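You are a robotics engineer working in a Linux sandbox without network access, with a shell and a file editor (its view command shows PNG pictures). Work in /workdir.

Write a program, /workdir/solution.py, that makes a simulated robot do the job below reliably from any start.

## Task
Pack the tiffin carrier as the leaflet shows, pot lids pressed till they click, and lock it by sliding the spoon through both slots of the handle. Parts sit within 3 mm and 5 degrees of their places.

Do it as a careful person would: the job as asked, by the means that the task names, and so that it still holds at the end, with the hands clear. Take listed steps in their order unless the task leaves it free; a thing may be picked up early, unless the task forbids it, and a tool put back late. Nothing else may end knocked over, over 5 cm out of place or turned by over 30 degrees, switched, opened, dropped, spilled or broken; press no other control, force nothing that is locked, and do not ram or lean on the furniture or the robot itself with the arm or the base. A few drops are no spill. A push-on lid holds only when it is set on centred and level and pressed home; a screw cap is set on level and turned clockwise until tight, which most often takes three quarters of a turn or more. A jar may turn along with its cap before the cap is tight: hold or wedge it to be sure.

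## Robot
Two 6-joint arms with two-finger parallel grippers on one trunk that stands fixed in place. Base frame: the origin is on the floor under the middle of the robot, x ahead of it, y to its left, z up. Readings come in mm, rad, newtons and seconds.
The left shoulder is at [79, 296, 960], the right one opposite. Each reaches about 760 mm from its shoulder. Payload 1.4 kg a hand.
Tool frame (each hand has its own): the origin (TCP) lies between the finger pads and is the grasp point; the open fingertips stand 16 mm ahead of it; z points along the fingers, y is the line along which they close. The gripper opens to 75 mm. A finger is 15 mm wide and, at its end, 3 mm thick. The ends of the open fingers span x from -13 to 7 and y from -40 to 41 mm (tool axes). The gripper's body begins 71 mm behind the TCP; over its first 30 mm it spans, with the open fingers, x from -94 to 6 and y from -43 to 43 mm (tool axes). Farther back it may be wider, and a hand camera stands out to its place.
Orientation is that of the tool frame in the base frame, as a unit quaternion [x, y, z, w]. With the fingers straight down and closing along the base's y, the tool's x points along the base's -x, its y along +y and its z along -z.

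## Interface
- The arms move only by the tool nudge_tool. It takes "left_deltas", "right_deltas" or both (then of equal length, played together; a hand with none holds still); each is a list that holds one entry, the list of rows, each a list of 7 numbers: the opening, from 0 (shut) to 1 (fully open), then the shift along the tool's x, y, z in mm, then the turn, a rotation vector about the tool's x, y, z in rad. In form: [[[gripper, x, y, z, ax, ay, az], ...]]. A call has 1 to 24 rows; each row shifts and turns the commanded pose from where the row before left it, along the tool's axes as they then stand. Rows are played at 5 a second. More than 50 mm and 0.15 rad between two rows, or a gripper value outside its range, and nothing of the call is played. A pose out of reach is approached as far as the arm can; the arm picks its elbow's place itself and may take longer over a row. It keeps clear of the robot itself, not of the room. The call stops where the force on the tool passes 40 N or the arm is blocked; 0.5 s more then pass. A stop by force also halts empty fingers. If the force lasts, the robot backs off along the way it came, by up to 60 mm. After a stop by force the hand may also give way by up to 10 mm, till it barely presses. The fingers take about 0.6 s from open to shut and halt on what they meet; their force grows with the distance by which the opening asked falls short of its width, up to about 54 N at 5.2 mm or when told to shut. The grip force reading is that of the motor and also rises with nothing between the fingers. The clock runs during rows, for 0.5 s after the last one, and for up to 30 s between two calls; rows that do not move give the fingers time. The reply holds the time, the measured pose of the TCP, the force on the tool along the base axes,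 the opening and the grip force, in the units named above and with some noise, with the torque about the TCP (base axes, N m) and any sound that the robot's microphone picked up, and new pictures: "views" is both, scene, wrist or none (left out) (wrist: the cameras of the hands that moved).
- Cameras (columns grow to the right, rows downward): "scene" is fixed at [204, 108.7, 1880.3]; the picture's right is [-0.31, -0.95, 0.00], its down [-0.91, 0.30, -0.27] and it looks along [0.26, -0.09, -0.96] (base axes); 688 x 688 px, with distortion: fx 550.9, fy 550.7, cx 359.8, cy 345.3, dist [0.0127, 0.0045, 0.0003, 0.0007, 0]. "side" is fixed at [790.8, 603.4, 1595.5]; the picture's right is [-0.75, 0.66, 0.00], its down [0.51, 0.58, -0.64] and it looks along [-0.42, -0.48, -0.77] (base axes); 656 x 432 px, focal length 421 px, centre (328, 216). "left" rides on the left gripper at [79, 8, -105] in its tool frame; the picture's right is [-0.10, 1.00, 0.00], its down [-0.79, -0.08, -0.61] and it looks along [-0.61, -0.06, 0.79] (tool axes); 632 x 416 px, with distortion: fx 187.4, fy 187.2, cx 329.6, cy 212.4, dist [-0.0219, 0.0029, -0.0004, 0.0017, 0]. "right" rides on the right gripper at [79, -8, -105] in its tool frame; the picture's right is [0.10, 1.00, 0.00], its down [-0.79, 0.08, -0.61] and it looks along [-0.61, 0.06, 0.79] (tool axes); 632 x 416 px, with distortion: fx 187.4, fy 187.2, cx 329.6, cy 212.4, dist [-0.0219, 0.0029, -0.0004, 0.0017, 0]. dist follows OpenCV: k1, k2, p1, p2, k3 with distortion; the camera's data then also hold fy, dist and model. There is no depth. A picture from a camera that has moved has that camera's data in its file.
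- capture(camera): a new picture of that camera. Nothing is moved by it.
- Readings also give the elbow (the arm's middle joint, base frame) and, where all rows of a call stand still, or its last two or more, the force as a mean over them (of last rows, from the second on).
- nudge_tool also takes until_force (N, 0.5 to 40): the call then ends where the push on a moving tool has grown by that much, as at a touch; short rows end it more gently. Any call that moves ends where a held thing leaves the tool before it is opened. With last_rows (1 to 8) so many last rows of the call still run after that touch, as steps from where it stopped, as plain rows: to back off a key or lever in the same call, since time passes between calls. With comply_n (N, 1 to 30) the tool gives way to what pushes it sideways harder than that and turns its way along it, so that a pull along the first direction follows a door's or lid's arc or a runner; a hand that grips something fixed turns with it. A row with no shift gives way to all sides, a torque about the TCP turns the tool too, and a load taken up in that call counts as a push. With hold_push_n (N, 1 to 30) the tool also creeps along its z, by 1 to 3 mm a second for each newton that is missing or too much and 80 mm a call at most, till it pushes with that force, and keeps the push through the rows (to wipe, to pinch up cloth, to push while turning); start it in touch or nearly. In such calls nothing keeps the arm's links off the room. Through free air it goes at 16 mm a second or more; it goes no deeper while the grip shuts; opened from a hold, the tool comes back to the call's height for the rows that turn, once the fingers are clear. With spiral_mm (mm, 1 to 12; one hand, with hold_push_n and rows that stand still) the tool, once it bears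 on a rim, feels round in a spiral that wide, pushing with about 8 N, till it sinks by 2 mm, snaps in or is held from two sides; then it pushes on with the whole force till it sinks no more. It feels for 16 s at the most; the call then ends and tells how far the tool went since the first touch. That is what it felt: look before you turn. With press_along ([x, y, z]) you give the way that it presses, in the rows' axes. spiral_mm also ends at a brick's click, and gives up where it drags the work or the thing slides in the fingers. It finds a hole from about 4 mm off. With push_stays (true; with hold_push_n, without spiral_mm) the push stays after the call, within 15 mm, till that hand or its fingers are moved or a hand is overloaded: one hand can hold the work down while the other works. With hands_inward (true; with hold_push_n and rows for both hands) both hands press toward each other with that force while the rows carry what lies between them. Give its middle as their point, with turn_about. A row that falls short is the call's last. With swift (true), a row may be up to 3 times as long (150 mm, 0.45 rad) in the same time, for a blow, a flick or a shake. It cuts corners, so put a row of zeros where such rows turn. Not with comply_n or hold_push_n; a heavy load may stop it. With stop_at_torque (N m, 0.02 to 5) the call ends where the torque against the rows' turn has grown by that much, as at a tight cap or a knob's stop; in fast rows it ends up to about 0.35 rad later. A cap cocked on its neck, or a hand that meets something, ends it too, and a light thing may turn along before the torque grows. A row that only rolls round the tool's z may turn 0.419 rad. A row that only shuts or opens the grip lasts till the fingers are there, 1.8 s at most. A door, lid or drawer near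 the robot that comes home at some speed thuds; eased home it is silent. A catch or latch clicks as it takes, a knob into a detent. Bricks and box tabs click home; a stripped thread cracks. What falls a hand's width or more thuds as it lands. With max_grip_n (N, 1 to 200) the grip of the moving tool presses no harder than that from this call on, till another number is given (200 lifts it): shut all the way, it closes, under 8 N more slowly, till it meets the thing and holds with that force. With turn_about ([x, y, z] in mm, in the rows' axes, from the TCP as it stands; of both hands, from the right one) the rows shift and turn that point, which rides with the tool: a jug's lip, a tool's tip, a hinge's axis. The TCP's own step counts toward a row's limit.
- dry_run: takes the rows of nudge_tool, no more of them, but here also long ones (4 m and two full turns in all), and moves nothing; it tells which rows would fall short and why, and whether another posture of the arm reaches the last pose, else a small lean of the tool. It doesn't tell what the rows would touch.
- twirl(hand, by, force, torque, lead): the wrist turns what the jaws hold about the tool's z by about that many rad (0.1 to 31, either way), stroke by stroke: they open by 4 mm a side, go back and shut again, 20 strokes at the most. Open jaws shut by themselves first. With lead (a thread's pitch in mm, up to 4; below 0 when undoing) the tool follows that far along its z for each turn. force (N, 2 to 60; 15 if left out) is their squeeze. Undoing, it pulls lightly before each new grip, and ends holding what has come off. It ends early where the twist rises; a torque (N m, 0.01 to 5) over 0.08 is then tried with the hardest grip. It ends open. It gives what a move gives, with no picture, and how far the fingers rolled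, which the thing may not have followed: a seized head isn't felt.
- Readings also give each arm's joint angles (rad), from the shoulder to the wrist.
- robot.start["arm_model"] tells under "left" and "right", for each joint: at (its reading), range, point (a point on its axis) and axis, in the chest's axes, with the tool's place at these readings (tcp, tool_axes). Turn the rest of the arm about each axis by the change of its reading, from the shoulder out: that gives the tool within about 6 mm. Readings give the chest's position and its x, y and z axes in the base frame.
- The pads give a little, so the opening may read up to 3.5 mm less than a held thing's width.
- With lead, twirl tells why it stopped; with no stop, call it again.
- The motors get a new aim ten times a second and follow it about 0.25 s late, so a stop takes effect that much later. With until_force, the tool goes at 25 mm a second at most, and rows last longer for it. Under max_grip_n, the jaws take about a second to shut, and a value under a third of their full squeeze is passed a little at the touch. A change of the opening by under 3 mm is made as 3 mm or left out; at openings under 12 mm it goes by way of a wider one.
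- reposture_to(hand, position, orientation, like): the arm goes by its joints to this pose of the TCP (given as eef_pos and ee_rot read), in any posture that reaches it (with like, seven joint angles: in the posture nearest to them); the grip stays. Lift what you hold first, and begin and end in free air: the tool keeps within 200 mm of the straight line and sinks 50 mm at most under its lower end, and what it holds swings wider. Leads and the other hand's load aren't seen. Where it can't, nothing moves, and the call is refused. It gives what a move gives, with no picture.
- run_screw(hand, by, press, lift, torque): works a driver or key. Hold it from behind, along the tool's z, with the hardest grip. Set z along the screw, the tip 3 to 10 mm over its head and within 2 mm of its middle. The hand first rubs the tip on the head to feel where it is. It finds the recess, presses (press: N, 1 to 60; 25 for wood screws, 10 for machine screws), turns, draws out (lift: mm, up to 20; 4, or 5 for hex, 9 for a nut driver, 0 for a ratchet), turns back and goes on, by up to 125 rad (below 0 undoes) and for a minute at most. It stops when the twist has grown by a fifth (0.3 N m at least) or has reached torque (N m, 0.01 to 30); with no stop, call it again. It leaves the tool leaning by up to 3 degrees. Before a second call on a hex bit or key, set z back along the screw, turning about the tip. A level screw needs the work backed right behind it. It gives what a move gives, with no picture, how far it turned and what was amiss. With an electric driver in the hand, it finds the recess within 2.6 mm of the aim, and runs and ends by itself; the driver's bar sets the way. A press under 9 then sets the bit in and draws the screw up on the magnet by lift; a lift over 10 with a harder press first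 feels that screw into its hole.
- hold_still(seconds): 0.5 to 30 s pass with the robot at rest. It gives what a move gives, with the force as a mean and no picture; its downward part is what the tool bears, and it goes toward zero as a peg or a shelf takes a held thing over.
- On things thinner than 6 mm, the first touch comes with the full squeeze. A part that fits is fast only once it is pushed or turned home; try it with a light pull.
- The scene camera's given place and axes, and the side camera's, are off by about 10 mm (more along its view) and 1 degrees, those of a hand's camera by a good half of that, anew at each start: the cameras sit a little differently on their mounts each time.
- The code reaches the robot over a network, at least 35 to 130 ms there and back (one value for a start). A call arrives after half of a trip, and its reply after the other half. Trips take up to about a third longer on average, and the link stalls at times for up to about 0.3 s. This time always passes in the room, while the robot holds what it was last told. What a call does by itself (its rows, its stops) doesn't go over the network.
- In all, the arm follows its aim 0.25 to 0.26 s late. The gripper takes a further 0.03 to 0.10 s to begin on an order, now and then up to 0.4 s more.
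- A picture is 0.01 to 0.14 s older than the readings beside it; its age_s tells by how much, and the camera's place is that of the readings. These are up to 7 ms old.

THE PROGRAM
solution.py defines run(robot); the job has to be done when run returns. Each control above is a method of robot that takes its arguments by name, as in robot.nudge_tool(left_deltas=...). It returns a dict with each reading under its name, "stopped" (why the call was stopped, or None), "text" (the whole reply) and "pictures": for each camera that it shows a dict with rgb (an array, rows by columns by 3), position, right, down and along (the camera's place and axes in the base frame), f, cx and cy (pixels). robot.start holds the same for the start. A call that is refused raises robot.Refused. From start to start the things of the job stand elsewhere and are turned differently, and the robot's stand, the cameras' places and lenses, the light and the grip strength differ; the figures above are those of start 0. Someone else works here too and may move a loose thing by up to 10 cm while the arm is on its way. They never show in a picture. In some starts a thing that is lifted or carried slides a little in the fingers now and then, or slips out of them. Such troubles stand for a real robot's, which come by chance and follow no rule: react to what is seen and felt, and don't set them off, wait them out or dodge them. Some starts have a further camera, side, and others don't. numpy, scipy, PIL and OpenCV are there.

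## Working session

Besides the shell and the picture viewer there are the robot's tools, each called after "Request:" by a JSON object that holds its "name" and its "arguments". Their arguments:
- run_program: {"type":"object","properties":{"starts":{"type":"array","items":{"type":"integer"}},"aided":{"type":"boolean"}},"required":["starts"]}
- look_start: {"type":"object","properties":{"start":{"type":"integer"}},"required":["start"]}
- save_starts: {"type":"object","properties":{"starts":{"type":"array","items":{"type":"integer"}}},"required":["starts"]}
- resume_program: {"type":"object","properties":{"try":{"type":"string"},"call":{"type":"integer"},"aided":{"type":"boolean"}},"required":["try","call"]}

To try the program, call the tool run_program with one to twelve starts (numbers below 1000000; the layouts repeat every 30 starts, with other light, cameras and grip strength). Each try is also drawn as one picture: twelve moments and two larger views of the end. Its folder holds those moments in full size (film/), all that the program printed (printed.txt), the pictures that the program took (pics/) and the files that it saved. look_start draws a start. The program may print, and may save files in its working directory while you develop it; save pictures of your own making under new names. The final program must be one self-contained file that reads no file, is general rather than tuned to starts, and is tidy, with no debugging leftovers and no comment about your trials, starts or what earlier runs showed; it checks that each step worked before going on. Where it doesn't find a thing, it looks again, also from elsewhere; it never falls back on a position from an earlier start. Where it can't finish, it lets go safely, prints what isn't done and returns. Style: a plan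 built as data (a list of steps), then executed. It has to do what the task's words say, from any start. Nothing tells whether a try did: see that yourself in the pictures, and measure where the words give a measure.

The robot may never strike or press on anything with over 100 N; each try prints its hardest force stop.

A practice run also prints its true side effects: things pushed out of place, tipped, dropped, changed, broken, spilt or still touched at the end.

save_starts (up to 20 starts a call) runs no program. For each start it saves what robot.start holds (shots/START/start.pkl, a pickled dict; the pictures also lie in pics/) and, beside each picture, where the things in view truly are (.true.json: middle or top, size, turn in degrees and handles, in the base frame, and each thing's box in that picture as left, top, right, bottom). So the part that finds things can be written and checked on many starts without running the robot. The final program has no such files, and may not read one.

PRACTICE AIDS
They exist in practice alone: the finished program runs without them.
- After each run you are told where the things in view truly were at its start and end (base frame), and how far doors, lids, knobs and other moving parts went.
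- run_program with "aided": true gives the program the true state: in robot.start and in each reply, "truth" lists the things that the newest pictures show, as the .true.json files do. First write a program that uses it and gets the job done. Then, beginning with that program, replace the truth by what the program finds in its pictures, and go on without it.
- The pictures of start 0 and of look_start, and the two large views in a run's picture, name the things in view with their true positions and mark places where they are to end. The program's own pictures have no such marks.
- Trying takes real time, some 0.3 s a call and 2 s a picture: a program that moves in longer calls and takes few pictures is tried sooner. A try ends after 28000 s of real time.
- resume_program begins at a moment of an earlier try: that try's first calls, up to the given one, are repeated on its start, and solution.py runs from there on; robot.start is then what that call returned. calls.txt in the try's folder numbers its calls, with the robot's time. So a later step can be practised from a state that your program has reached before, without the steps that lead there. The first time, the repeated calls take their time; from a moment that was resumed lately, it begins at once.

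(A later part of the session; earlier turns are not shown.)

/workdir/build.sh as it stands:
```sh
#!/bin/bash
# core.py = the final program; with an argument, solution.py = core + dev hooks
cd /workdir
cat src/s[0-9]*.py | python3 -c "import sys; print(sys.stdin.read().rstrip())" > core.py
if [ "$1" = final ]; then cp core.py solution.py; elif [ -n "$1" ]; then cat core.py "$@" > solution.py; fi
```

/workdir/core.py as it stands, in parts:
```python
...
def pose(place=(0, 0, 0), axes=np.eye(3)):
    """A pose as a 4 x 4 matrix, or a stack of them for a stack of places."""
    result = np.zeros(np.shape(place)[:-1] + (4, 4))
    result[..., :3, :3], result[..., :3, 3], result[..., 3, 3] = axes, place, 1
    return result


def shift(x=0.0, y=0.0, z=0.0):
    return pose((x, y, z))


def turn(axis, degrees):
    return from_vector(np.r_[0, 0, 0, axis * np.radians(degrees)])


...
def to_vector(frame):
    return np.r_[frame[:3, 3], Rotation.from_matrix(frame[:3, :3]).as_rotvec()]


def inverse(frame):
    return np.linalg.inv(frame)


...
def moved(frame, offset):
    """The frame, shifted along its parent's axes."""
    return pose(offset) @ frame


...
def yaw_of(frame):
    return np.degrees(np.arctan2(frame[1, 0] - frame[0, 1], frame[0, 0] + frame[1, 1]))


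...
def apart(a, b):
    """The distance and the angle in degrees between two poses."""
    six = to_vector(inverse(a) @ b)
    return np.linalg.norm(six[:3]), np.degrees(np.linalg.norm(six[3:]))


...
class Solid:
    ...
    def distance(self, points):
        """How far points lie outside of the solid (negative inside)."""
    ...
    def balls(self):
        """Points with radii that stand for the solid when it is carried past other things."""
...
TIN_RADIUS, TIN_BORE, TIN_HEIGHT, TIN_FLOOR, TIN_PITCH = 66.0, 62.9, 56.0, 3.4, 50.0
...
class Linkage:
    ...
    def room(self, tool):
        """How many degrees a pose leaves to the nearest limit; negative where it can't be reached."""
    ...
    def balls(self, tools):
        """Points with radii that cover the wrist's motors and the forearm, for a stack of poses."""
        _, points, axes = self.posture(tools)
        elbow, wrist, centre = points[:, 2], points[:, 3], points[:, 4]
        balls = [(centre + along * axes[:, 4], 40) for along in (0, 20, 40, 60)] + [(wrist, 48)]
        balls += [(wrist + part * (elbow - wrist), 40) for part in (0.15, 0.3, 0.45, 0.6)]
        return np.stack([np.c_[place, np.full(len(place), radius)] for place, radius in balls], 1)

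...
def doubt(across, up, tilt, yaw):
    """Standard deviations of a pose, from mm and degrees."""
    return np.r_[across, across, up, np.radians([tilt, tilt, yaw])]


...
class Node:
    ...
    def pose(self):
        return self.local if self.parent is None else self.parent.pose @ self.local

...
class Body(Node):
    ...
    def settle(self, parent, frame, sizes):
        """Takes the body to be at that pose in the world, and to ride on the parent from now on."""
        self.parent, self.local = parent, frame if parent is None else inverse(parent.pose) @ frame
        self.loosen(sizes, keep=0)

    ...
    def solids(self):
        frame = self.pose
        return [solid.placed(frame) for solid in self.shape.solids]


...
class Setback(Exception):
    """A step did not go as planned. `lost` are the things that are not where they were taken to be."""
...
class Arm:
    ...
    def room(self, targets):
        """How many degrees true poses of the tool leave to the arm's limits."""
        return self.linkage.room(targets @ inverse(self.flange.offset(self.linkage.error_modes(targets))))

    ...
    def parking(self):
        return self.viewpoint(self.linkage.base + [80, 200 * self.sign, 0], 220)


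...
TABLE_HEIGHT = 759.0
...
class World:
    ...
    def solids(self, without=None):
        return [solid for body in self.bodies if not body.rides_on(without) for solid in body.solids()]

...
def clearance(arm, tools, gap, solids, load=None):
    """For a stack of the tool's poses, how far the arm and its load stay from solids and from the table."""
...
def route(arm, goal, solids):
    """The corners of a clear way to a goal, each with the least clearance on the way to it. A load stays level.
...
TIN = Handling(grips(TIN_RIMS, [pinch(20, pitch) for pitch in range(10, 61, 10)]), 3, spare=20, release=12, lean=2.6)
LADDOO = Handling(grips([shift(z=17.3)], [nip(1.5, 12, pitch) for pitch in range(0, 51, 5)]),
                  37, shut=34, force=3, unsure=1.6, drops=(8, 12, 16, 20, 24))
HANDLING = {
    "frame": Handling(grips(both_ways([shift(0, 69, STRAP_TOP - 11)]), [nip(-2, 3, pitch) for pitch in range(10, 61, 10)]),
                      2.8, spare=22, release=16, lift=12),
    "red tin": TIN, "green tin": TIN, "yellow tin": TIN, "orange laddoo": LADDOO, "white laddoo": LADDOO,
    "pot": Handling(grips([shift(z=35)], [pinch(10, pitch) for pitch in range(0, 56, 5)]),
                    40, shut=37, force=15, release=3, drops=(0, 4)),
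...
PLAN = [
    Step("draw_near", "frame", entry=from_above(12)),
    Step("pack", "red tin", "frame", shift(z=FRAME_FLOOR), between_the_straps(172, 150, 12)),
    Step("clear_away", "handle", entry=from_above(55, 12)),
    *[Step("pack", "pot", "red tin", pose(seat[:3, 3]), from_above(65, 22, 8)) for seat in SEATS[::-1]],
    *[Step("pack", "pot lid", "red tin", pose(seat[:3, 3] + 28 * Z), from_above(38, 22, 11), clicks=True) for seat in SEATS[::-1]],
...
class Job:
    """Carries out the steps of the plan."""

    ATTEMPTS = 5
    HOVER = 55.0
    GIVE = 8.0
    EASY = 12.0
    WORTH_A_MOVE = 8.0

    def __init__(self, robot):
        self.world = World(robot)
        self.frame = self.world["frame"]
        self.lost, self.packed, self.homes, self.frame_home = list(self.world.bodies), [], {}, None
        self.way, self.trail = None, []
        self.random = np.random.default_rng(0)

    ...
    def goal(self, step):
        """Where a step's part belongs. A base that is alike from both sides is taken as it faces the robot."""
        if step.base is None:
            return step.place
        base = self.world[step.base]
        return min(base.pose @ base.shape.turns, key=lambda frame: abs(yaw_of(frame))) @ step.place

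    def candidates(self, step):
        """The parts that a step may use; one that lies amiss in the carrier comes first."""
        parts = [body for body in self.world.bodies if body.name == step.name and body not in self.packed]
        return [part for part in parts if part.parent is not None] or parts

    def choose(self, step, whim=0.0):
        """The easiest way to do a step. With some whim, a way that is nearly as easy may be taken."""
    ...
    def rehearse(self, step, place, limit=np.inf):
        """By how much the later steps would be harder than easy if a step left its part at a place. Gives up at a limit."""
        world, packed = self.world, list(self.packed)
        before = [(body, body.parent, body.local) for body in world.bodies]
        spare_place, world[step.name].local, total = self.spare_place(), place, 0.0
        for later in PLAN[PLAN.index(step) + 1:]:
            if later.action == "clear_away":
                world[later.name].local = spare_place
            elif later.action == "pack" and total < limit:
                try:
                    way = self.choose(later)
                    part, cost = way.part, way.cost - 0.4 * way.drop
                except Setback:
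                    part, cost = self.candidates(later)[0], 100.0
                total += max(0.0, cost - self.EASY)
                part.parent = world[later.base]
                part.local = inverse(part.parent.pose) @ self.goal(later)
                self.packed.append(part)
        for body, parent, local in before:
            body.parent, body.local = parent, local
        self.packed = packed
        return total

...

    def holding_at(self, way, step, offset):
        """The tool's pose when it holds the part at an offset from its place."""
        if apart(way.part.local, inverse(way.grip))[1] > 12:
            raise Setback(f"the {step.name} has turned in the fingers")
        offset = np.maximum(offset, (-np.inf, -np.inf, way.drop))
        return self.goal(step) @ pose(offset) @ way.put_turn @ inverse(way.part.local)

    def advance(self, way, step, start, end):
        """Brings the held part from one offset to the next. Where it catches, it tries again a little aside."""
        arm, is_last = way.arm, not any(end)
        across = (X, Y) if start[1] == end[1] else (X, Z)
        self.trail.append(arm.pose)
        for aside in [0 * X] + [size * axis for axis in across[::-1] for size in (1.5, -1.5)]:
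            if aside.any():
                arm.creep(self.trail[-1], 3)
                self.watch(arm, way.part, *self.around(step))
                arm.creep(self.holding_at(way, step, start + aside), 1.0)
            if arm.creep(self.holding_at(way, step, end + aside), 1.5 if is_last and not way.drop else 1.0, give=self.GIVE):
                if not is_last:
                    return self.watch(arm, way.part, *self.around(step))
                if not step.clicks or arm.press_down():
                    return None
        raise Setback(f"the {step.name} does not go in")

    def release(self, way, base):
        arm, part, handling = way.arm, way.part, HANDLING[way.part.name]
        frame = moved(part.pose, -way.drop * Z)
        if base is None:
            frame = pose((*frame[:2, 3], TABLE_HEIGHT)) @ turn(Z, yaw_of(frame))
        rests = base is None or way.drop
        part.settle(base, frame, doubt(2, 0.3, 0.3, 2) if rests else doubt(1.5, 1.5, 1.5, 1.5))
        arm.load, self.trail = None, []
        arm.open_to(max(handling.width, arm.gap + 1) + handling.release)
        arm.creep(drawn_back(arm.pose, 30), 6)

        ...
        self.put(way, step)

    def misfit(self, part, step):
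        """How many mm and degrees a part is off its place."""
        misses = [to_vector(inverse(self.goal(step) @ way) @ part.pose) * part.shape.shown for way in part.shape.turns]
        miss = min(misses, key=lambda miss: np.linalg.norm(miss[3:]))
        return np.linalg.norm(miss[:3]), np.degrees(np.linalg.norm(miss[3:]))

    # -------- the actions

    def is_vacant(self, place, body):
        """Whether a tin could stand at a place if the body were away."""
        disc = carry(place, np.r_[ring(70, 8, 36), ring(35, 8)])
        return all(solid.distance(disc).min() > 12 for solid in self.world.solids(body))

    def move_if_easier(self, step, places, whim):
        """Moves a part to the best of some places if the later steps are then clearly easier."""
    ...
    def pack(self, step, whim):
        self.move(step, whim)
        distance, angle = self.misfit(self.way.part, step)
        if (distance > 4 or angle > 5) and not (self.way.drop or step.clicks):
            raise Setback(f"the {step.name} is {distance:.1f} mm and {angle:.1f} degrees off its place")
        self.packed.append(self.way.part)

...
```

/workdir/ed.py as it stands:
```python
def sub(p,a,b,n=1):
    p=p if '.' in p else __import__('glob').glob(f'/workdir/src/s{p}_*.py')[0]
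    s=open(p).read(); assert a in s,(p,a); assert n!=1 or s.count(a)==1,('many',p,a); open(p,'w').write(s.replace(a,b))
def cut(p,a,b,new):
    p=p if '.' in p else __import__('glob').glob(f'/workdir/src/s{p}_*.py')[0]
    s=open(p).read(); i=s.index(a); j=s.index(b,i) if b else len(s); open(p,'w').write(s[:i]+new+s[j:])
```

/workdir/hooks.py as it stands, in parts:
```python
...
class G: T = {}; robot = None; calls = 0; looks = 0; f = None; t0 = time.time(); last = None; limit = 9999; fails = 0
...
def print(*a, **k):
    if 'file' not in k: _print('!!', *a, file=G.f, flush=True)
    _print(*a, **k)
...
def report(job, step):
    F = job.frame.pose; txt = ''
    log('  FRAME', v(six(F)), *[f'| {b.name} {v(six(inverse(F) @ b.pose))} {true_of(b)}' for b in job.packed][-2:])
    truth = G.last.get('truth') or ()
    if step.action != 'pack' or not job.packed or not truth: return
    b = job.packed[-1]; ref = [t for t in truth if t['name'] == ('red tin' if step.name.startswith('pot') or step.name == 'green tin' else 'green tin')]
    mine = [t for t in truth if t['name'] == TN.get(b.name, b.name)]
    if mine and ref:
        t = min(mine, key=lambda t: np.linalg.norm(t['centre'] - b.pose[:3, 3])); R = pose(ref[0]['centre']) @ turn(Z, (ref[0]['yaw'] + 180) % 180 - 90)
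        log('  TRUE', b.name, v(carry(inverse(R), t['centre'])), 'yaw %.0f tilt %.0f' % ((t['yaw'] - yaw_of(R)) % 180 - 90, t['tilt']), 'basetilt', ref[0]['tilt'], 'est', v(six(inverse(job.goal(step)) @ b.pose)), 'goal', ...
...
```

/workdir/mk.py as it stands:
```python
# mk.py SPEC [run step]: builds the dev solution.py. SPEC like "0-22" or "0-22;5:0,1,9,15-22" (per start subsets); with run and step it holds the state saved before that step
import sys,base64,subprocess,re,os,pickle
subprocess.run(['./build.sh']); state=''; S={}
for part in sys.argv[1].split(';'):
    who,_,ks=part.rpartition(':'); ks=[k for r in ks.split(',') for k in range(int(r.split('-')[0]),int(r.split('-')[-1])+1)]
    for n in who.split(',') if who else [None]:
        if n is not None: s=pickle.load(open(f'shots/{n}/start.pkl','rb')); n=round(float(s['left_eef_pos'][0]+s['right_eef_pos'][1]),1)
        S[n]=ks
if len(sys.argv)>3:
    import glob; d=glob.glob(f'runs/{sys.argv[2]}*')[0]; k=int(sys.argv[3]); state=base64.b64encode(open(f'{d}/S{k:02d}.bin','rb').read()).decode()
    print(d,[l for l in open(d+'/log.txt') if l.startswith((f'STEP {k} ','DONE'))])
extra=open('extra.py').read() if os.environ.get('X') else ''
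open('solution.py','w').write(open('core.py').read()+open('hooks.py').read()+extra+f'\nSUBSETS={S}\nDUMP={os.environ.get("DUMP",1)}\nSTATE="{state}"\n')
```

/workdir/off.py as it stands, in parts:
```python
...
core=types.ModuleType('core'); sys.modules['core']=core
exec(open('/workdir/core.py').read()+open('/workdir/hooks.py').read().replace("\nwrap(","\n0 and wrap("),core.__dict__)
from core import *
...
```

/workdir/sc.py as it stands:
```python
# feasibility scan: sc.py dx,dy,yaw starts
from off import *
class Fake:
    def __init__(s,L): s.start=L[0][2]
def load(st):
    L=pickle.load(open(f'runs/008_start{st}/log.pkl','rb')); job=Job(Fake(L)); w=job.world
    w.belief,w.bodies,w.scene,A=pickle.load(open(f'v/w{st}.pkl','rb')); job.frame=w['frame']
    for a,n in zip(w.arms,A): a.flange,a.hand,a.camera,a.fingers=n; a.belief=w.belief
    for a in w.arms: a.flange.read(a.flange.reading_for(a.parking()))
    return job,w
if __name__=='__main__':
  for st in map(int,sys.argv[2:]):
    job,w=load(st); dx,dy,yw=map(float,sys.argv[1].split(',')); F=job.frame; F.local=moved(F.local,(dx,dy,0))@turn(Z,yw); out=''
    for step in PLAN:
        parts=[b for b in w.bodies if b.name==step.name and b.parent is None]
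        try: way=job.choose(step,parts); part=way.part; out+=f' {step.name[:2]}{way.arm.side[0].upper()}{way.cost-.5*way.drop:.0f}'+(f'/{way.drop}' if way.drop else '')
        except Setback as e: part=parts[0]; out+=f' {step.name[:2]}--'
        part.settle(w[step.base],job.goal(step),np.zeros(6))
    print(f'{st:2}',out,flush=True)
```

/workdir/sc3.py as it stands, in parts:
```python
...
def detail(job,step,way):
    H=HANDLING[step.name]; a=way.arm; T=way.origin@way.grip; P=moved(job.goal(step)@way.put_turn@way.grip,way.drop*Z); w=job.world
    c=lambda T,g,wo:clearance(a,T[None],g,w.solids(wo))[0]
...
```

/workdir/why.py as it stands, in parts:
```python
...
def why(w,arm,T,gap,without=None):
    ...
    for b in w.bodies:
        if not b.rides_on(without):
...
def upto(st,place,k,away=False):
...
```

```bash
cd /workdir && grep -n "does not go in" runs/02[3-6]*/log.txt | cut -c1-100; python3 lg.py 026_start33 6 8 | grep -n "" | sed -n '1,200p' | grep -B60 -m1 '!!' | cut -c1-200 | sed 's/| red tin.*//; s/| frame.*//' | tail -62
```

```text
runs/024_start2/log.txt:326:!! pot lid: the pot lid does not go in
runs/024_start2/log.txt:522:!! pot lid: the pot lid does not go in
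runs/024_start2/log.txt:654:!! pot lid: the pot lid does not go in
runs/024_start2/log.txt:791:!! pot lid: the pot lid does not go in
runs/024_start2/log.txt:921:!! pot lid: the pot lid does not go in
runs/024_start3/log.txt:338:!! pot lid: the pot lid does not go in
runs/024_start3/log.txt:534:!! pot lid: the pot lid does not go in
runs/024_start3/log.txt:924:!! pot lid: the pot lid does not go in
runs/024_start3/log.txt:1065:!! green tin: the green tin does not go in
runs/024_start9/log.txt:353:!! pot lid: the pot lid does not go in
runs/024_start9/log.txt:464:!! pot lid: the pot lid does not go in
runs/026_start31/log.txt:438:!! divider: the divider does not go in
runs/026_start33/log.txt:393:!! pot lid: the pot lid does not go in
runs/026_start33/log.txt:816:!! roll: the roll does not go in
runs/026_start34/log.txt:329:!! pot lid: the pot lid does not go in
62:FRAME [538.5 15.8 759.5 0 0.1 -11.5] | pot lid [-16.4 -30.8 33.6 -0.2 0.8 -69.4]  | pot lid [-17.4 27.9 33.2 0.7 -0.5 71.0]
63:STEP 8 pot lid call 212
64:WAY pot lid right cost 4.0 drop 0 from [ 480.6 -199.5  759.2] pick h-0 p45 r-0 put h-1 p45 r0 grip [-7.2  0.  20.3]
65:c213 r5 [476.2 13.5 865.6] lag [0.9 -1.1 0.9] 0.3 F [4 3 -1] g49.0
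66:c214 r5 [428.2 -13.9 890.9] lag [0.3 -0.6 1.2] 0.2 F [2 1 -0] g49.0
67:c215 r7 [472.9 -199.8 837.4] lag [1.0 -0.2 -1.9] 0.4 F [0 -0 1] g49.0
68:c216 r1 [472.8 -200.3 837.4] lag [1.1 0.3 -1.9] 0.2 F [-1 0 -1] g57.1
69:LOOK 47 c217 r h[0.2 0.3 0.2] fg0.57  | pot lid 208 s0.57 d[-0.2 0.3 0 0 0 0]
70:c218 r2 [473.3 -199.6 809.3] lag [0.5 -0.4 -1.3] 0.3 F [0 -1 1] g57.1
71:c219 r3 [473.1 -199.4 779.8] lag [0.7 -0.1 -1.3] 0.3 F [-1 -1 -0] g57.1
72:c220 r2 [474.4 -199.8 779.7] lag [-0.6 0.2 -1.2] 0.2 F [0 0 0] g45.9
73:c221 r4 [474.4 -199.2 833.5] lag [0.6 -0.8 0.1] 0 F [3 1 -0] g45.9
74:c222 r8 [453.6 8.0 953.3] lag [2.3 0 -0.9] 0.3 F [-3 -3 -1] g45.9
75:c223 r6 [509.9 7.3 903.9] lag [1.0 0.7 -1.5] 0.4 F [2 2 -1] g45.9
76:c224 r6 [564.7 9.9 852.5] lag [1.6 -0.9 -1.1] 0.3 F [-4 -4 0] g45.9
77:LOOK 48 c225 r h[0.2 1.0 -0.8] fg0.68  | pot lid 161 s0.37 d[0.2 0 0.9 0.1 0.1 0]
78:c226 r2 [564.6 8.4 836.6] lag [1.4 -0.1 -2.0] 0.1 F [-0 0 -0] g45.9
79:LOOK 49 c227 r h[0.3 0.2 0] fg0.68  | pot lid 161 s0.33 d[0 0 0.1 0.1 -0.4 0]
80:c228 r1 [565.5 8.9 825.3] lag [0.9 -0.1 -2.2] 0.4 F [-3 -2 0] g45.9
81:LOOK 50 c229 r h[-0.1 0 -0.1] fg0.65  | pot lid 161 s0.42 d[0 0 0.1 0 -0.4 0]
82:c230 r1 [566.9 9.9 819.0] lag [-1.1 -0.6 -7.3] 0.9 F [-0 -1 6] g45.9
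83:c231 r1 [567.7 10.2 816.9] lag [-3.2 -1.2 -8.9] 1.2 F [-5 -3 6] g45.9
84:c232 r1 [568.9 9.4 818.4] lag [-0.2 0.6 -3.5] 0.3 F [-2 -0 2] g45.9
85:creep -> [-3.9 -0.1 -4.7] [-0.1 1.0 -0.3] SHORT
86:c233 r1 [566.0 7.9 824.2] lag [0.5 0.9 -0.8] 0.3 F [-3 -2 -0] g45.9
87:LOOK 51 c234 r h[0.1 0.3 0] fg0.64  
88:LOOK 52 c234 r h[0 0.1 0] fg0.64  | pot lid 161 s05 d[0 0 -0.2 0 0 0]
89:LOOK 53 c234 r h[0 0 0] fg0.64  | pot lid 156 s0.51 d[-2.1 -0.1 0.9 -0.2 6.8 0]
90:c235 r2 [565.5 10.6 821.3] lag [1.2 0.6 0.9] 0.3 F [4 3 -1] g45.9
91:c236 r1 [566.0 11.8 823.1] lag [1.0 -0.3 0.6] 0.6 F [4 2 -2] g45.9
92:c237 r1 [567.3 11.2 826.1] lag [-0.3 -0.4 -2.2] 0.5 F [0 1 -1] g45.9
93:c238 r1 [565.1 10.5 823.5] lag [1.0 0 -1.4] 0.2 F [1 0 -0] g45.9
94:c239 r1 [569.2 10.4 818.5] lag [-2.5 0.3 -7.4] 1.0 F [-5 -2 7] g45.9
95:c240 r1 [569.8 10 819.5] lag [0.1 0.3 -2.5] 0.1 F [-3 -2 4] g45.9
96:creep -> [-3.8 0.8 -7.1] [-0.4 1.1 -0.4] SHORT
97:c241 r2 [566.2 9.0 825.0] lag [0 -0.3 -1.0] 0.4 F [-4 -3 -1] g45.9
98:LOOK 54 c242 r h[-0.5 0.2 -0.5] fg0.65  | pot lid 156 s0.50 d[-0.1 0 0 0 0.6 0] 
99:c243 r2 [567.4 9.9 821.5] lag [-0.1 -0.7 0.5] 0.4 F [1 1 0] g45.9
100:c244 r1 [567.0 10.1 821.8] lag [-0.1 -1.0 1.6] 0.3 F [1 2 -1] g45.9
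101:c245 r1 [566.2 9.3 822.5] lag [0.7 -0.6 2.0] 0.6 F [-1 -1 -0] g45.9
102:c246 r1 [566.8 8.8 823.3] lag [0.7 0.1 1.8] 0.4 F [2 1 0] g45.9
103:c247 r1 [569.1 10.4 818.8] lag [-1.6 -1.0 -4.8] 0.8 F [-5 -4 5] g45.9
104:c248 r1 [569.9 10.1 818.9] lag [-3.9 -1.3 -9.4] 1.5 F [-5 -3 7] g45.9
105:c249 r1 [570.1 10.5 821.1] lag [0.4 -0.4 -0.5] 0.2 F [2 4 0] g45.9
106:creep -> [-3.2 -0.9 -8.8] [-0.8 1.2 -0.5] SHORT
107:c250 r3 [565.2 8.5 828.9] lag [1.0 0.2 -1.8] 0.1 F [-4 -4 1] g45.9
108:LOOK 55 c251 r h[0.5 0.3 -0.1] fg0.67  | pot lid 157 s0.44 d[0 0 0.1 0 0.2 0]
109:c252 r2 [569.5 11.0 822.1] lag [0.9 0.1 0.5] 0.4 F [3 2 -1] g45.9
110:c253 r1 [570.5 11.6 818.6] lag [-0.3 -0.3 -6.2] 0.4 F [-4 -2 5] g45.9
111:c254 r1 [572.3 11.4 817.7] lag [-2.9 -0.4 -9.8] 1.1 F [-5 -4 8] g45.9
112:c255 r1 [573.0 11.5 819.4] lag [0.1 0.1 -1.6] 0.1 F [-4 -3 2] g45.9
113:creep -> [-3.6 -0.4 -7.1] [-0.3 1.2 -0.3] SHORT
114:c256 r3 [565.3 9.9 827.2] lag [1.1 -0.9 -1.7] 0.3 F [0 0 -1] g45.9
115:LOOK 56 c257 r h[0.3 0 -0.1] fg0.66  | pot lid 155 s0.46 d[0 0 0.2 0 0 0] 
116:c258 r2 [569.1 11.8 821.4] lag [0.7 0 0.5] 0.4 F [3 4 -0] g45.9
117:c259 r1 [569.1 11.9 822.9] lag [0.4 0.4 0.1] 0.5 F [4 3 -2] g45.9
118:c260 r1 [569.6 13.2 817.5] lag [-0.4 -0.5 -5.4] 0.4 F [1 0 5] g45.9
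119:c261 r1 [570.7 11.7 816.2] lag [-2.1 0.5 -7.9] 0.9 F [-7 -4 7] g45.9
120:c262 r1 [570.6 12.5 818.3] lag [0.6 -0.6 -2.0] 0.2 F [2 2 1] g45.9
121:creep -> [-1.8 -0.1 -6.2] [-0.5 1.0 0.1] SHORT
122:!! pot lid: the pot lid does not go in
```

```bash
cd /workdir && cat v/a.txt v/b.txt | grep -E "START|pot lid" | sed 's/\[.*//; s/pot lid//; s/d0.*>//' | tr -d '\n' | sed 's/START/\n/g'; echo; cat v/a.txt v/b.txt | grep -vE "pot lid|orange|white|frame" | awk '/START/{s=$2} {for(i=1;i<=4;i++) if($i ~ /^c[0-9]+$/ && substr($i,2)+0>17) print s,$0}' | cut -c1-110; grep -hE "NOWAY|park" v/a.txt v/b.txt
```

```text
 0     l c9  h53 p5 r0 r19 c4.3     r c13  h53 p35 r0 r20 c0.3     l c6  h-27 p25 r0 r32 c4.3 
 1     r c7  h61 p10 r0 r10 c3.8     r c13  h51 p35 r0 r40 c0.3     r c4  h-9 p30 r0 r19 c4.3 
 3     l c15  h-87 p35 r0 r11 c0.3     r c14  h53 p35 r0 r14 c0.3     r c7  h-7 p45 r0 r16 c4.3 
 4     r c3  h54 p5 r0 r32 c4.3     r c13  h54 p35 r0 r61 c0.3     r c3  h-16 p20 r-0 r29 c4.3 
 5     r c5  h61 p10 r0 r20 c3.8     r c13  h51 p35 r0 r50 c0.3     r c4  h-9 p25 r-0 r20 c4.3 
 8     l c13  h-70 p35 r-0 r30 c0.3     r c13  h70 p35 r0 r22 c0.3     r c13  h20 p30 r0 r6 c1.5 
 13     r c5  h62 p10 r-0 r17 c3.8     r c13  h52 p35 r-0 r46 c0.3     r c4  h-8 p30 r-0 r26 c4.3 
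 16     r c5  h61 p10 r0 r23 c3.8     r c13  h51 p35 r0 r53 c0.3     r c4  h-9 p25 r-0 r23 c4.3 
 18     r c3  h70 p5 r-0 r24 c4.3     r c4  h-70 p5 r-0 r17 c4.3     r c4  h10 p25 r-0 r34 c4.3 
 22     l c10  h70 p5 r0 r17 c4.3     r c13  h70 p35 r0 r35 c0.3     r c4  h10 p30 r0 r15 c4.3 
 25     r c10  h62 p10 r-0 r7 c3.8     r c13  h52 p35 r-0 r37 c0.3     r c7  h-8 p30 r-0 r16 c4.3 
 29     l c17  h-77 p40 r-0 r20 c0.2     r c13  h53 p35 r0 r30 c0.3     r c8  h3 p30 r0 r13 c1.5 
0    divider r c20 d0 h46 p50 r0 r56 c6 > h28 p50 r0 r39 c-0.4 [25] [25, 4, 17, 0]
3    roll r c25 d4 h91 p30 r-20 r6 c-0 > h73 p30 r-20 r14 c1.7 [18, 13] [25, 21, 17]
4    divider r c18 d0 h46 p50 r-0 r41 c6 > h29 p50 r0 r73 c-0.4 [25] [25, 11, 17, 0]
8    pot r c21 d4 h60 p35 r-0 r43 c6 > h20 p35 r0 r16 c-0.9 [9, 25] [24, 12, 2]
8    roll r c19 d4 h-89 p30 r-20 r24 c-0 > h90 p30 r-20 r18 c1.7 [14, 25] [17, 15]
25    pot l c19 d4 h-50 p45 r-0 r17 c6 > h-68 p45 r-0 r17 c-0.3 [9, 25] [25, 12]
25    divider r c19 d0 h47 p50 r-0 r42 c6 > h27 p50 r-0 r58 c-0.4 [25] [25, 9, 18, 0]
29    divider r c22 d0 h44 p50 r0 r45 c10 > h28 p50 r0 r46 c-0.6 [25] [25, 25, 23, 7]
```

```bash
cd /workdir && export OMP_NUM_THREADS=1 && cat > t4.py <<'E'
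from why import *
def why2(w,arm,T,gap,without):
    B=arm.linkage.balls(T[None])[0]; d=np.min([s.distance(B[:,:3]) for s in w.solids(without)],0)-B[:,3]
    return why(w,arm,T,gap,without)+' | wrist %.1f'%d.min()
for st,pl,aw,ks in (5,(-35,0,-18),0,(7,11)),(8,(0,0,0),0,(3,4,5,6,8)),(25,(-35,0,-18),0,(3,4,5)):
  for k in ks:
    job,w=upto(st,pl,k,aw); step=PLAN[k]; H=HANDLING[step.name]
    way=job.choose(step); print(st,k,detail(job,step,way),'||',why2(w,way.arm,moved(job.goal(step)@way.put_turn@way.grip,(way.drop-4*step.clicks)*Z),H.width+H.release,way.part))
job,w=upto(5,(-35,0,-18),7,0); step=PLAN[7]; H=HANDLING['pot lid']; part=job.candidates(step)[0]
for arm in w.arms:
  print(arm.side,'headings',np.arange(-100,111,10))
  for g,p in zip(H.grips,range(0,56,5)):
    T=moved(job.goal(step)@np.array([turn(Z,h) for h in range(-100,111,10)])@g,-4*Z); c=clearance(arm,T,H.width+H.release,w.solids(part)); r=arm.room(T)
    print('%2d'%p,' '.join('  .' if b<1.5 else '%3.0f'%a for a,b in zip(c,r)))
E
python3 t4.py
```

```text
5 7 pot lid r c16 d0 h50 p40 r-0 r48 c6 > h41 p40 r-0 r65 c0.2 || red tin -0.5 [-14 27 4 2] | handle 0.1 [90 0 -113 27] | pot 4.3 [2 -26 12 2] | wrist 12.6
5 11 divider r c22 d0 h44 p50 r-0 r44 c6 > h26 p50 r-0 r72 c-0.4 || frame -0.4 [5 -43 -85 6] | handle 2.1 [90 0 -113 27] | green tin 17.2 [5 -43 -64 6] | wrist 11.9
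8 3 pot l c9 d4 h-60 p35 r-0 r53 c6 > h-70 p35 r-0 r30 c1.9 || red tin 1.9 [-14 -24 4 2] | frame 3.7 [-83 -7 -75 14] | table 35.3 [6 23 16 1] | wrist 7.4
8 4 pot r c9 d4 h60 p35 r-0 r47 c6 > h70 p35 r0 r22 c1.9 || red tin 1.9 [-14 24 4 2] | frame 3.7 [-83 7 -75 14] | pot 23.4 [5 -25 -8 3] | wrist 7.3
8 5 pot r c21 d4 h60 p35 r-0 r43 c6 > h20 p35 r0 r16 c-0.9 || handle -0.9 [90 0 -113 27] | frame 1.6 [5 -43 -85 6] | red tin 6.1 [-18 -24 0 3] | wrist 9.1
8 6 pot lid l c13 d0 h-50 p35 r0 r32 c6 > h-70 p35 r-0 r30 c0.3 || red tin -0.0 [-14 -27 4 2] | pot 4.3 [2 -26 12 2] | frame 4.5 [-83 -7 -75 14] | wrist 6.6
8 8 pot lid r c13 d0 h50 p30 r-0 r56 c6 > h20 p30 r0 r6 c1.5 || frame 1.5 [5 -45 -85 6] | red tin 3.2 [-18 -27 0 3] | pot 4.2 [3 26 16 1] | wrist 11.3
25 3 pot l c19 d4 h-50 p40 r-0 r7 c6 > h-68 p40 r-0 r16 c0.6 || red tin 0.6 [4 -26 -16 5] | frame 1.2 [-91 -26 -56 4] | yellow tin 3.9 [90 0 -113 27] | wrist 17.3
25 4 pot r c10 d4 h50 p35 r-0 r43 c6 > h42 p35 r-0 r36 c1.3 || red tin 1.3 [-14 24 4 2] | frame 2.2 [-83 21 -75 14] | handle 4.2 [90 0 -113 27] | wrist 17.0
25 5 pot r c7 d4 h50 p30 r-0 r52 c6 > h2 p30 r-0 r16 c3.7 || frame 3.7 [5 -43 -85 6] | handle 4.5 [90 0 -113 27] | red tin 4.9 [-18 -24 0 3] | wrist 11.7
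left headings [-100  -90  -80  -70  -60  -50  -40  -30  -20  -10    0   10   20   30   40   50   60   70   80   90  100  110]
 0   .   .   .   .   .   .   .   .   .   .   .   .   .   .   .   .   .   .   . -33 -33   .
 5   .   .   .   .   .   .   .   .   .   .   .   .   .   .   .   .   .   .   .   . -27   .
10   .   .   .   .   .   .   .   .   .   .   .   .   .   .   .   .   .   .   .   .   .   .
15   .   .  -2  -7 -11 -15 -14 -11 -13 -11 -13 -15 -14 -13 -13 -15   .   .   .   .   .   .
20   . -16 -14 -14 -13 -13 -13 -15 -11 -13 -13 -14 -12 -13 -15 -13   .   .   .   .   .   .
25   . -26 -23 -21 -18 -15 -13 -13 -14 -12 -13 -15 -11 -14 -13 -11 -13   .   .   .   .   .
30   . -29 -27 -25 -19 -14 -15 -14 -13 -11 -13 -15 -14 -10 -11 -11  -5   .   .   .   .   .
35   . -26 -19 -19 -18 -13 -13 -15 -12 -13 -13 -15 -14  -8  -5 -11 -21   .   .   .   .   .
40   . -26 -19 -13 -13 -14 -13 -14 -12 -13 -13 -12  -6  -5  -6 -23 -37   .   .   .   .   .
45   . -23 -17 -14 -13 -16 -14 -13 -14 -13  -8  -5  -4  -5  -5 -24 -32   .   .   .   .   .
50   . -15 -14 -15 -12 -25 -14 -14 -22 -21  -5  -5  -5  -5  -6 -16 -19   .   .   .   .   .
55   . -13 -15 -15 -13 -25 -13  -9 -22 -23  -4  -5  -5  -5  -6  -6 -13   .   .   .   .   .
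right headings [-100  -90  -80  -70  -60  -50  -40  -30  -20  -10    0   10   20   30   40   50   60   70   80   90  100  110]
 0   .   .   .   .  -7  -6   .   .   .   .   .   .   .   .   .   .   .   .   .   .   .   .
 5   .   .   .   .  -9  -7   .   .   .   .   .   .   .   .   .   .   .   .   .   .   .   .
10   .   .   .   .   .   .   .   .   .   .   .   .   .   .   .   .   .   .   .   .   .   .
15   .   .   .   .   .   .   . -25 -23 -21 -19 -18 -16 -15 -14 -15 -14 -15 -15 -15 -17 -18
20   .   .   .   .   .   .   . -26 -23 -20 -17 -14 -12 -13 -15 -13 -14 -17 -16 -12 -15 -14
25   .   .   .   .   .   .   . -17 -15 -12 -13 -15 -11 -14 -13 -11 -13 -15 -13 -15 -13 -14
30   .   .   .   .   .   .   . -14 -13 -11 -13 -15 -14 -10 -11 -11  -5  -6  -4  -5 -10 -15
35   .   .   .   .   .   .   . -15 -12 -13 -13 -15 -14  -8  -5  -1  -1  -1  -2  -7  -8  -6
40   .   .   .   .   .   .   . -14 -12 -13 -13 -12  -6  -5  -4  -2  -0  -9 -13 -21 -21 -18
45   .   .   .   .   .   .   . -13 -14 -13  -8  -5  -4  -5  -4  -3  -0 -10 -19 -35 -35 -30
50   .   .   .   .   .   .   . -14 -22 -21  -5  -5  -5  -5  -6  -4  -8 -10 -26 -39 -36 -33
55   .   .   .   .   .   .   .   . -22 -23  -4  -5  -5  -5  -6  -6 -13 -15 -29 -41 -33 -24
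```

```bash
cd /workdir && export OMP_NUM_THREADS=1 && python3 - <<'E'
from ed import *
sub('9','''for pitch in range(0, 51, 5)]),
                  37, shut=34, force=3, unsure=1.6, drops=(8, 12, 16, 20, 24))''','''for pitch in range(0, 51, 5)], (-5, 0, 5)),
                  37, shut=34, force=3, unsure=1.6, drops=(16, 20, 24, 29))''')
sub('9','WORTH_A_MOVE = 8.0','WORTH_A_MOVE = 6.0')
sub('9','way.cost - 0.4 * way.drop','way.cost - 0.5 * way.drop')
cut('9','    def holding_at','    def advance','''    def holding_at(self, way, step, offset):
        """The tool's pose when it holds the part at an offset from its place.

        A push-on lid is aimed a little short, since the soft wrist yields forward when it bears on the rim.
        """
        if apart(way.part.local, inverse(way.grip))[1] > (5 if step.clicks else 12):
            raise Setback(f"the {step.name} has turned in the fingers")
        offset = np.maximum(offset, (-np.inf, -np.inf, way.drop))
        tool = self.goal(step) @ pose(offset) @ way.put_turn @ inverse(way.part.local)
        return moved(tool, step.clicks * tool[:3, 2] * [-1.3, -1.3, 0])

''')
cut('9','        frame = moved(part.pose, -way.drop * Z)','        arm.load, self.trail = None, []','''        if base is None or way.drop:
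            floor = shift(z=TABLE_HEIGHT) if base is None else base.pose @ shift(z=TIN_FLOOR)
            above = inverse(floor) @ part.pose
            part.settle(base, floor @ shift(*above[:2, 3]) @ turn(Z, yaw_of(above)), doubt(2, 0.3, 0.3, 2))
        else:
            part.settle(base, part.pose, doubt(1.5, 1.5, 1.5, 1.5))
''')
cut('9','        """How many mm and degrees a part is off its place."""','    # -------- the actions','''        """How many mm a part is off its place, and by how many degrees it leans and is turned."""
        misses = [to_vector(inverse(self.goal(step) @ way) @ part.pose) * part.shape.shown for way in part.shape.turns]
        miss = min(misses, key=lambda miss: np.linalg.norm(miss[3:]))
        return np.linalg.norm(miss[:3] * [1, 1, 0.7]), np.degrees(np.hypot(*miss[3:5])), np.degrees(abs(miss[5]))

''')
cut('9','        distance, angle = self.misfit','        self.packed.append(self.way.part)','''        distance, lean, twist = self.misfit(self.way.part, step)
        if (distance > 4 or lean > HANDLING[step.name].lean or twist > 5) and not (self.way.drop or step.clicks):
            raise Setback(f"the {step.name} is {distance:.1f} mm and {max(lean, twist):.1f} degrees off its place")
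''')
sub('hooks.py',"truth = G.last.get('truth') or ()","truth = (G.last or {}).get('truth') or ()")
E
./build.sh; python3 - <<'E'
import pickle, numpy as np, glob, sys
from core import *
class R: pass
bad=0
for f in sorted(glob.glob('shots/*/start.pkl')):
    r=R(); r.start=pickle.load(open(f,'rb')); job=Job(r)
    for arm in job.world.arms:
        try: rt=route(arm,arm.parking(),job.world.solids()); print(len(rt),end=' ')
        except Setback as e: print(f,'NOWAY')
E
(python3 sc3.py 0 1 3 4 5 8 > v/a.txt & python3 sc3.py 13 16 18 22 25 29 > v/b.txt; wait); cat v/a.txt v/b.txt | cut -c1-110
```

```text
2 1 2 1 2 1 1 1 2 1 2 1 1 1 2 1 2 2 2 1 2 2 2 2 2 2 2 1 2 2 2 2 2 1 2 1 2 1 2 2 2 1 2 1 2 1 1 1 2 2 2 2 2 2 2 2 1 1 2 1 2 1 START 0 [523 108]
 REHEARSE [522.7 108.1 759.1 0.1 0.2 0.9] 106.2 cpu 7
 REHEARSE [487.7 108.1 759.1 0.1 0.2 -17.1] 4.6 cpu 16
 REHEARSE [491.6 86.4 759.1 0.1 0.2 -17.1] 1.2 cpu 24
   frame l c1 d0 h1 p30 r0 r31 c11 > h-17 p30 r0 r34 c25.0 [25] [21]
 REHEARSE [399.1 106.9 759.0 0.0 0.0 0.7] 8.8 cpu 32
 REHEARSE [404.4 451.2 759.0 0.0 0.0 0.0] 1.2 cpu 40
   handle l c2 d0 h-89 p10 r-0 r41 c6 > h90 p10 r0 r42 c25.0 [12, 13] [16, 25, 14]
   carrier l c5 d0 h-71 p12 r11 r41 c3 > h40 p30 r0 r53 c25.0 [10, 22, 10] [25]
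START 1 [569 -35]
 REHEARSE [569.0 -34.8 759.1 0.0 0.2 -1.3] 214.0 cpu 58
 REHEARSE [534.0 -34.8 759.1 0.0 0.2 -19.3] 2.1 cpu 63
   frame r c2 d0 h-1 p40 r0 r26 c11 > h-19 p40 r-0 r36 c25.0 [25] [25]
 REHEARSE [446.3 -33.6 759.1 0.0 0.0 -0.7] 13.6 cpu 69
 REHEARSE [459.8 311.3 758.9 0.0 0.0 0.0] 2.1 cpu 74
   handle l c2 d0 h-91 p-0 r45 r40 c6 > h-90 p0 r45 r35 c25.0 [10, 25] [25, 25, 15]
START 3 [606 59]
 REHEARSE [606.4 59.0 759.2 0.2 -0.1 1.1] 296.4 cpu 88
 REHEARSE [571.4 59.0 759.2 0.2 -0.0 -16.9] 33.5 cpu 92
 REHEARSE [575.3 37.2 759.2 0.2 -0.0 -16.9] 20.4 cpu 96
 REHEARSE [575.3 80.8 759.2 0.2 -0.0 -16.9] 35.3 cpu 98
 REHEARSE [593.4 23.3 759.2 0.2 -0.0 -16.9] 49.8 cpu 101
 REHEARSE [593.4 94.7 759.2 0.2 -0.0 -16.9] 47.1 cpu 103
   frame l c5 d0 h1 p40 r0 r19 c11 > h-17 p40 r0 r23 c25.0 [25] [21]
 REHEARSE [482.5 57.2 759.1 0.0 0.0 0.8] 159.3 cpu 108
 REHEARSE [487.1 402.0 759.0 0.0 0.0 0.0] 20.4 cpu 112
   handle l c2 d0 h-89 p-0 r30 r58 c6 > h-90 p0 r30 r19 c25.0 [12, 25] [21, 25, 14]
   pot lid l c15 d0 h-40 p35 r-0 r18 c6 > h-87 p35 r0 r11 c0.3 [13, 11, 25] [25, 25, 6]
   carrier l c5 d0 h-51 p20 r19 r36 c3 > h-0 p30 r0 r41 c25.0 [25] [24]
   orange  r c29 d29 h0 p50 r-5 r56 c6 > h-17 p50 r-5 r23 c1.3 [11, 25, 25] [17, 6]
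   roll r c25 d4 h91 p30 r-20 r6 c-0 > h73 p30 r-20 r14 c1.7 [18, 13] [25, 21, 17]
START 4 [541 -87]
 REHEARSE [541.0 -86.9 759.1 0.0 0.1 2.0] 88.0 cpu 127
 REHEARSE [506.0 -86.9 759.1 -0.0 0.1 -16.0] 0.7 cpu 135
   frame r c1 d0 h2 p30 r0 r34 c11 > h-16 p30 r-0 r41 c25.0 [25] [25]
 REHEARSE [418.1 -86.8 759.1 -0.0 0.0 0.4] 7.5 cpu 144
 REHEARSE [424.7 258.8 758.9 0.0 0.0 0.0] 0.7 cpu 152
   handle l c2 d0 h-90 p0 r45 r30 c6 > h-90 p0 r45 r40 c25.0 [25, 25] [25, 25, 15]
START 5 [531 -36]
 REHEARSE [531.4 -36.4 759.2 -0.1 0.1 -1.0] 98.6 cpu 171
 REHEARSE [496.4 -36.4 759.2 -0.1 0.1 -19.0] 2.7 cpu 177
   frame r c2 d0 h-1 p40 r-0 r39 c11 > h-19 p40 r-0 r44 c25.0 [25] [25]
 REHEARSE [407.8 -34.8 759.1 -0.1 -0.0 -0.9] 14.6 cpu 185
 REHEARSE [422.4 309.7 759.0 0.0 0.0 0.0] 2.7 cpu 192
   handle l c2 d0 h-91 p0 r30 r41 c6 > h-90 p0 r30 r37 c25.0 [6, 25] [10, 5]
START 8 [534 48]
 REHEARSE [534.5 47.5 759.1 0.1 0.2 0.1] 7.5 cpu 209
 REHEARSE [499.5 47.5 759.1 0.1 0.2 -17.9] 1.5 cpu 216
   frame r c2 d0 h0 p40 r0 r27 c11 > h-18 p40 r0 r29 c25.0 [25, 25, 25] [25]
 REHEARSE [411.3 45.4 759.0 -0.0 0.0 0.5] 13.1 cpu 223
 REHEARSE [417.0 389.4 759.0 0.0 0.0 0.0] 1.5 cpu 229
   handle l c2 d0 h-89 p0 r30 r52 c6 > h-90 p0 r30 r20 c25.0 [7, 25] [9, 4]
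START 13 [582 -93]
 REHEARSE [582.1 -92.5 759.1 -0.1 -0.0 -0.1] 214.0 cpu 5
 REHEARSE [547.1 -92.5 759.1 -0.1 -0.0 -18.1] 1.1 cpu 10
   frame r c2 d0 h-0 p40 r-0 r33 c11 > h-18 p40 r-0 r47 c25.0 [25] [25]
 REHEARSE [457.5 -93.8 759.2 -0.0 0.0 0.6] 12.6 cpu 16
 REHEARSE [463.4 250.6 758.9 0.0 0.0 0.0] 1.1 cpu 22
   handle l c2 d0 h-89 p10 r45 r41 c6 > h-90 p10 r45 r38 c25.0 [14, 25] [25, 25, 14]
   carrier l c5 d0 h-32 p27 r21 r27 c3 > h-0 p35 r0 r31 c16.8 [22] [25]
START 16 [524 -50]
 REHEARSE [524.3 -50.1 759.1 -0.1 0.3 -0.8] 88.7 cpu 40
 REHEARSE [489.3 -50.1 759.1 -0.1 0.3 -18.8] 0.8 cpu 47
   frame r c1 d0 h-1 p40 r-0 r41 c11 > h-19 p40 r-0 r46 c25.0 [25] [25]
 REHEARSE [400.4 -49.8 759.1 -0.0 0.0 -0.4] 11.6 cpu 55
 REHEARSE [411.8 295.9 758.9 0.0 0.0 0.0] 0.8 cpu 61
   handle l c2 d0 h-90 p0 r30 r43 c6 > h-90 p0 r30 r35 c25.0 [7, 25] [25, 25, 15]
START 18 [475 -58]
 REHEARSE [474.9 -57.9 759.0 -0.2 0.0 -0.1] 0.9 cpu 82
 REHEARSE [350.4 -57.9 759.1 -0.0 0.0 0.2] 0.9 cpu 90
   carrier l c5 d0 h-73 p12 r12 r50 c3 > h-50 p30 r0 r61 c25.0 [25] [25]
START 22 [473 32]
 REHEARSE [472.7 31.6 759.0 0.1 0.2 -0.0] 1.1 cpu 112
 REHEARSE [349.7 31.1 759.1 -0.1 -0.0 -0.1] 1.1 cpu 120
START 25 [599 -47]
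 REHEARSE [599.2 -47.5 759.1 -0.3 0.0 0.2] 193.5 cpu 136
 REHEARSE [564.2 -47.5 759.1 -0.3 -0.0 -17.8] 20.8 cpu 141
 REHEARSE [568.1 -69.3 759.1 -0.3 -0.0 -17.8] 6.3 cpu 146
 REHEARSE [568.1 -25.7 759.1 -0.3 -0.0 -17.8] 25.5 cpu 147
 REHEARSE [586.2 -83.2 759.1 -0.3 -0.0 -17.8] 27.6 cpu 148
 REHEARSE [586.2 -11.8 759.1 -0.3 -0.0 -17.8] 69.1 cpu 149
   frame r c2 d0 h0 p40 r-0 r23 c11 > h-18 p40 r-0 r38 c25.0 [25] [23]
 REHEARSE [474.3 -51.3 759.1 -0.1 0.1 1.5] 13.1 cpu 154
 REHEARSE [475.5 296.2 759.0 0.0 0.0 0.0] 6.3 cpu 159
   handle l c2 d0 h-88 p0 r45 r37 c6 > h-90 p0 r45 r33 c25.0 [11, 25] [22, 25, 14]
   pot l c19 d4 h-50 p45 r-0 r17 c6 > h-68 p45 r-0 r17 c-0.3 [14] [25, 12]
START 29 [605 -5]
 REHEARSE [604.6 -4.6 759.1 0.0 0.0 1.0] 195.8 cpu 173
 REHEARSE [569.6 -4.6 759.1 0.0 0.0 -17.0] 7.4 cpu 178
 REHEARSE [573.5 -26.4 759.1 0.0 0.0 -17.0] 7.6 cpu 180
 REHEARSE [573.5 17.1 759.1 0.0 0.0 -17.0] 9.4 cpu 182
 REHEARSE [591.6 -40.4 759.1 0.0 0.0 -17.0] 7.6 cpu 183
 REHEARSE [591.6 31.1 759.1 0.0 0.0 -17.0] 21.9 cpu 184
   frame l c5 d0 h1 p50 r0 r32 c11 > h-17 p50 r0 r44 c25.0 [25, 25] [25]
 REHEARSE [481.2 -0.9 759.1 0.1 0.0 -0.5] 15.8 cpu 189
 REHEARSE [493.8 343.7 758.9 0.0 0.0 0.0] 7.4 cpu 194
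   handle l c2 d0 h-91 p-0 r30 r45 c6 > h-90 p0 r30 r25 c25.0 [11] [9, 5]
   pot lid l c16 d0 h-50 p40 r-0 r13 c6 > h-77 p40 r-0 r26 c0.2 [25, 25, 25] [20, 10]
   divider r c14 d0 h44 p50 r0 r45 c10 > h28 p50 r0 r43 c1.1 [25] [25, 10, 17, 7]
```

```bash
cd /workdir && python3 mk.py "0-22"
```

```text
(no output)
```

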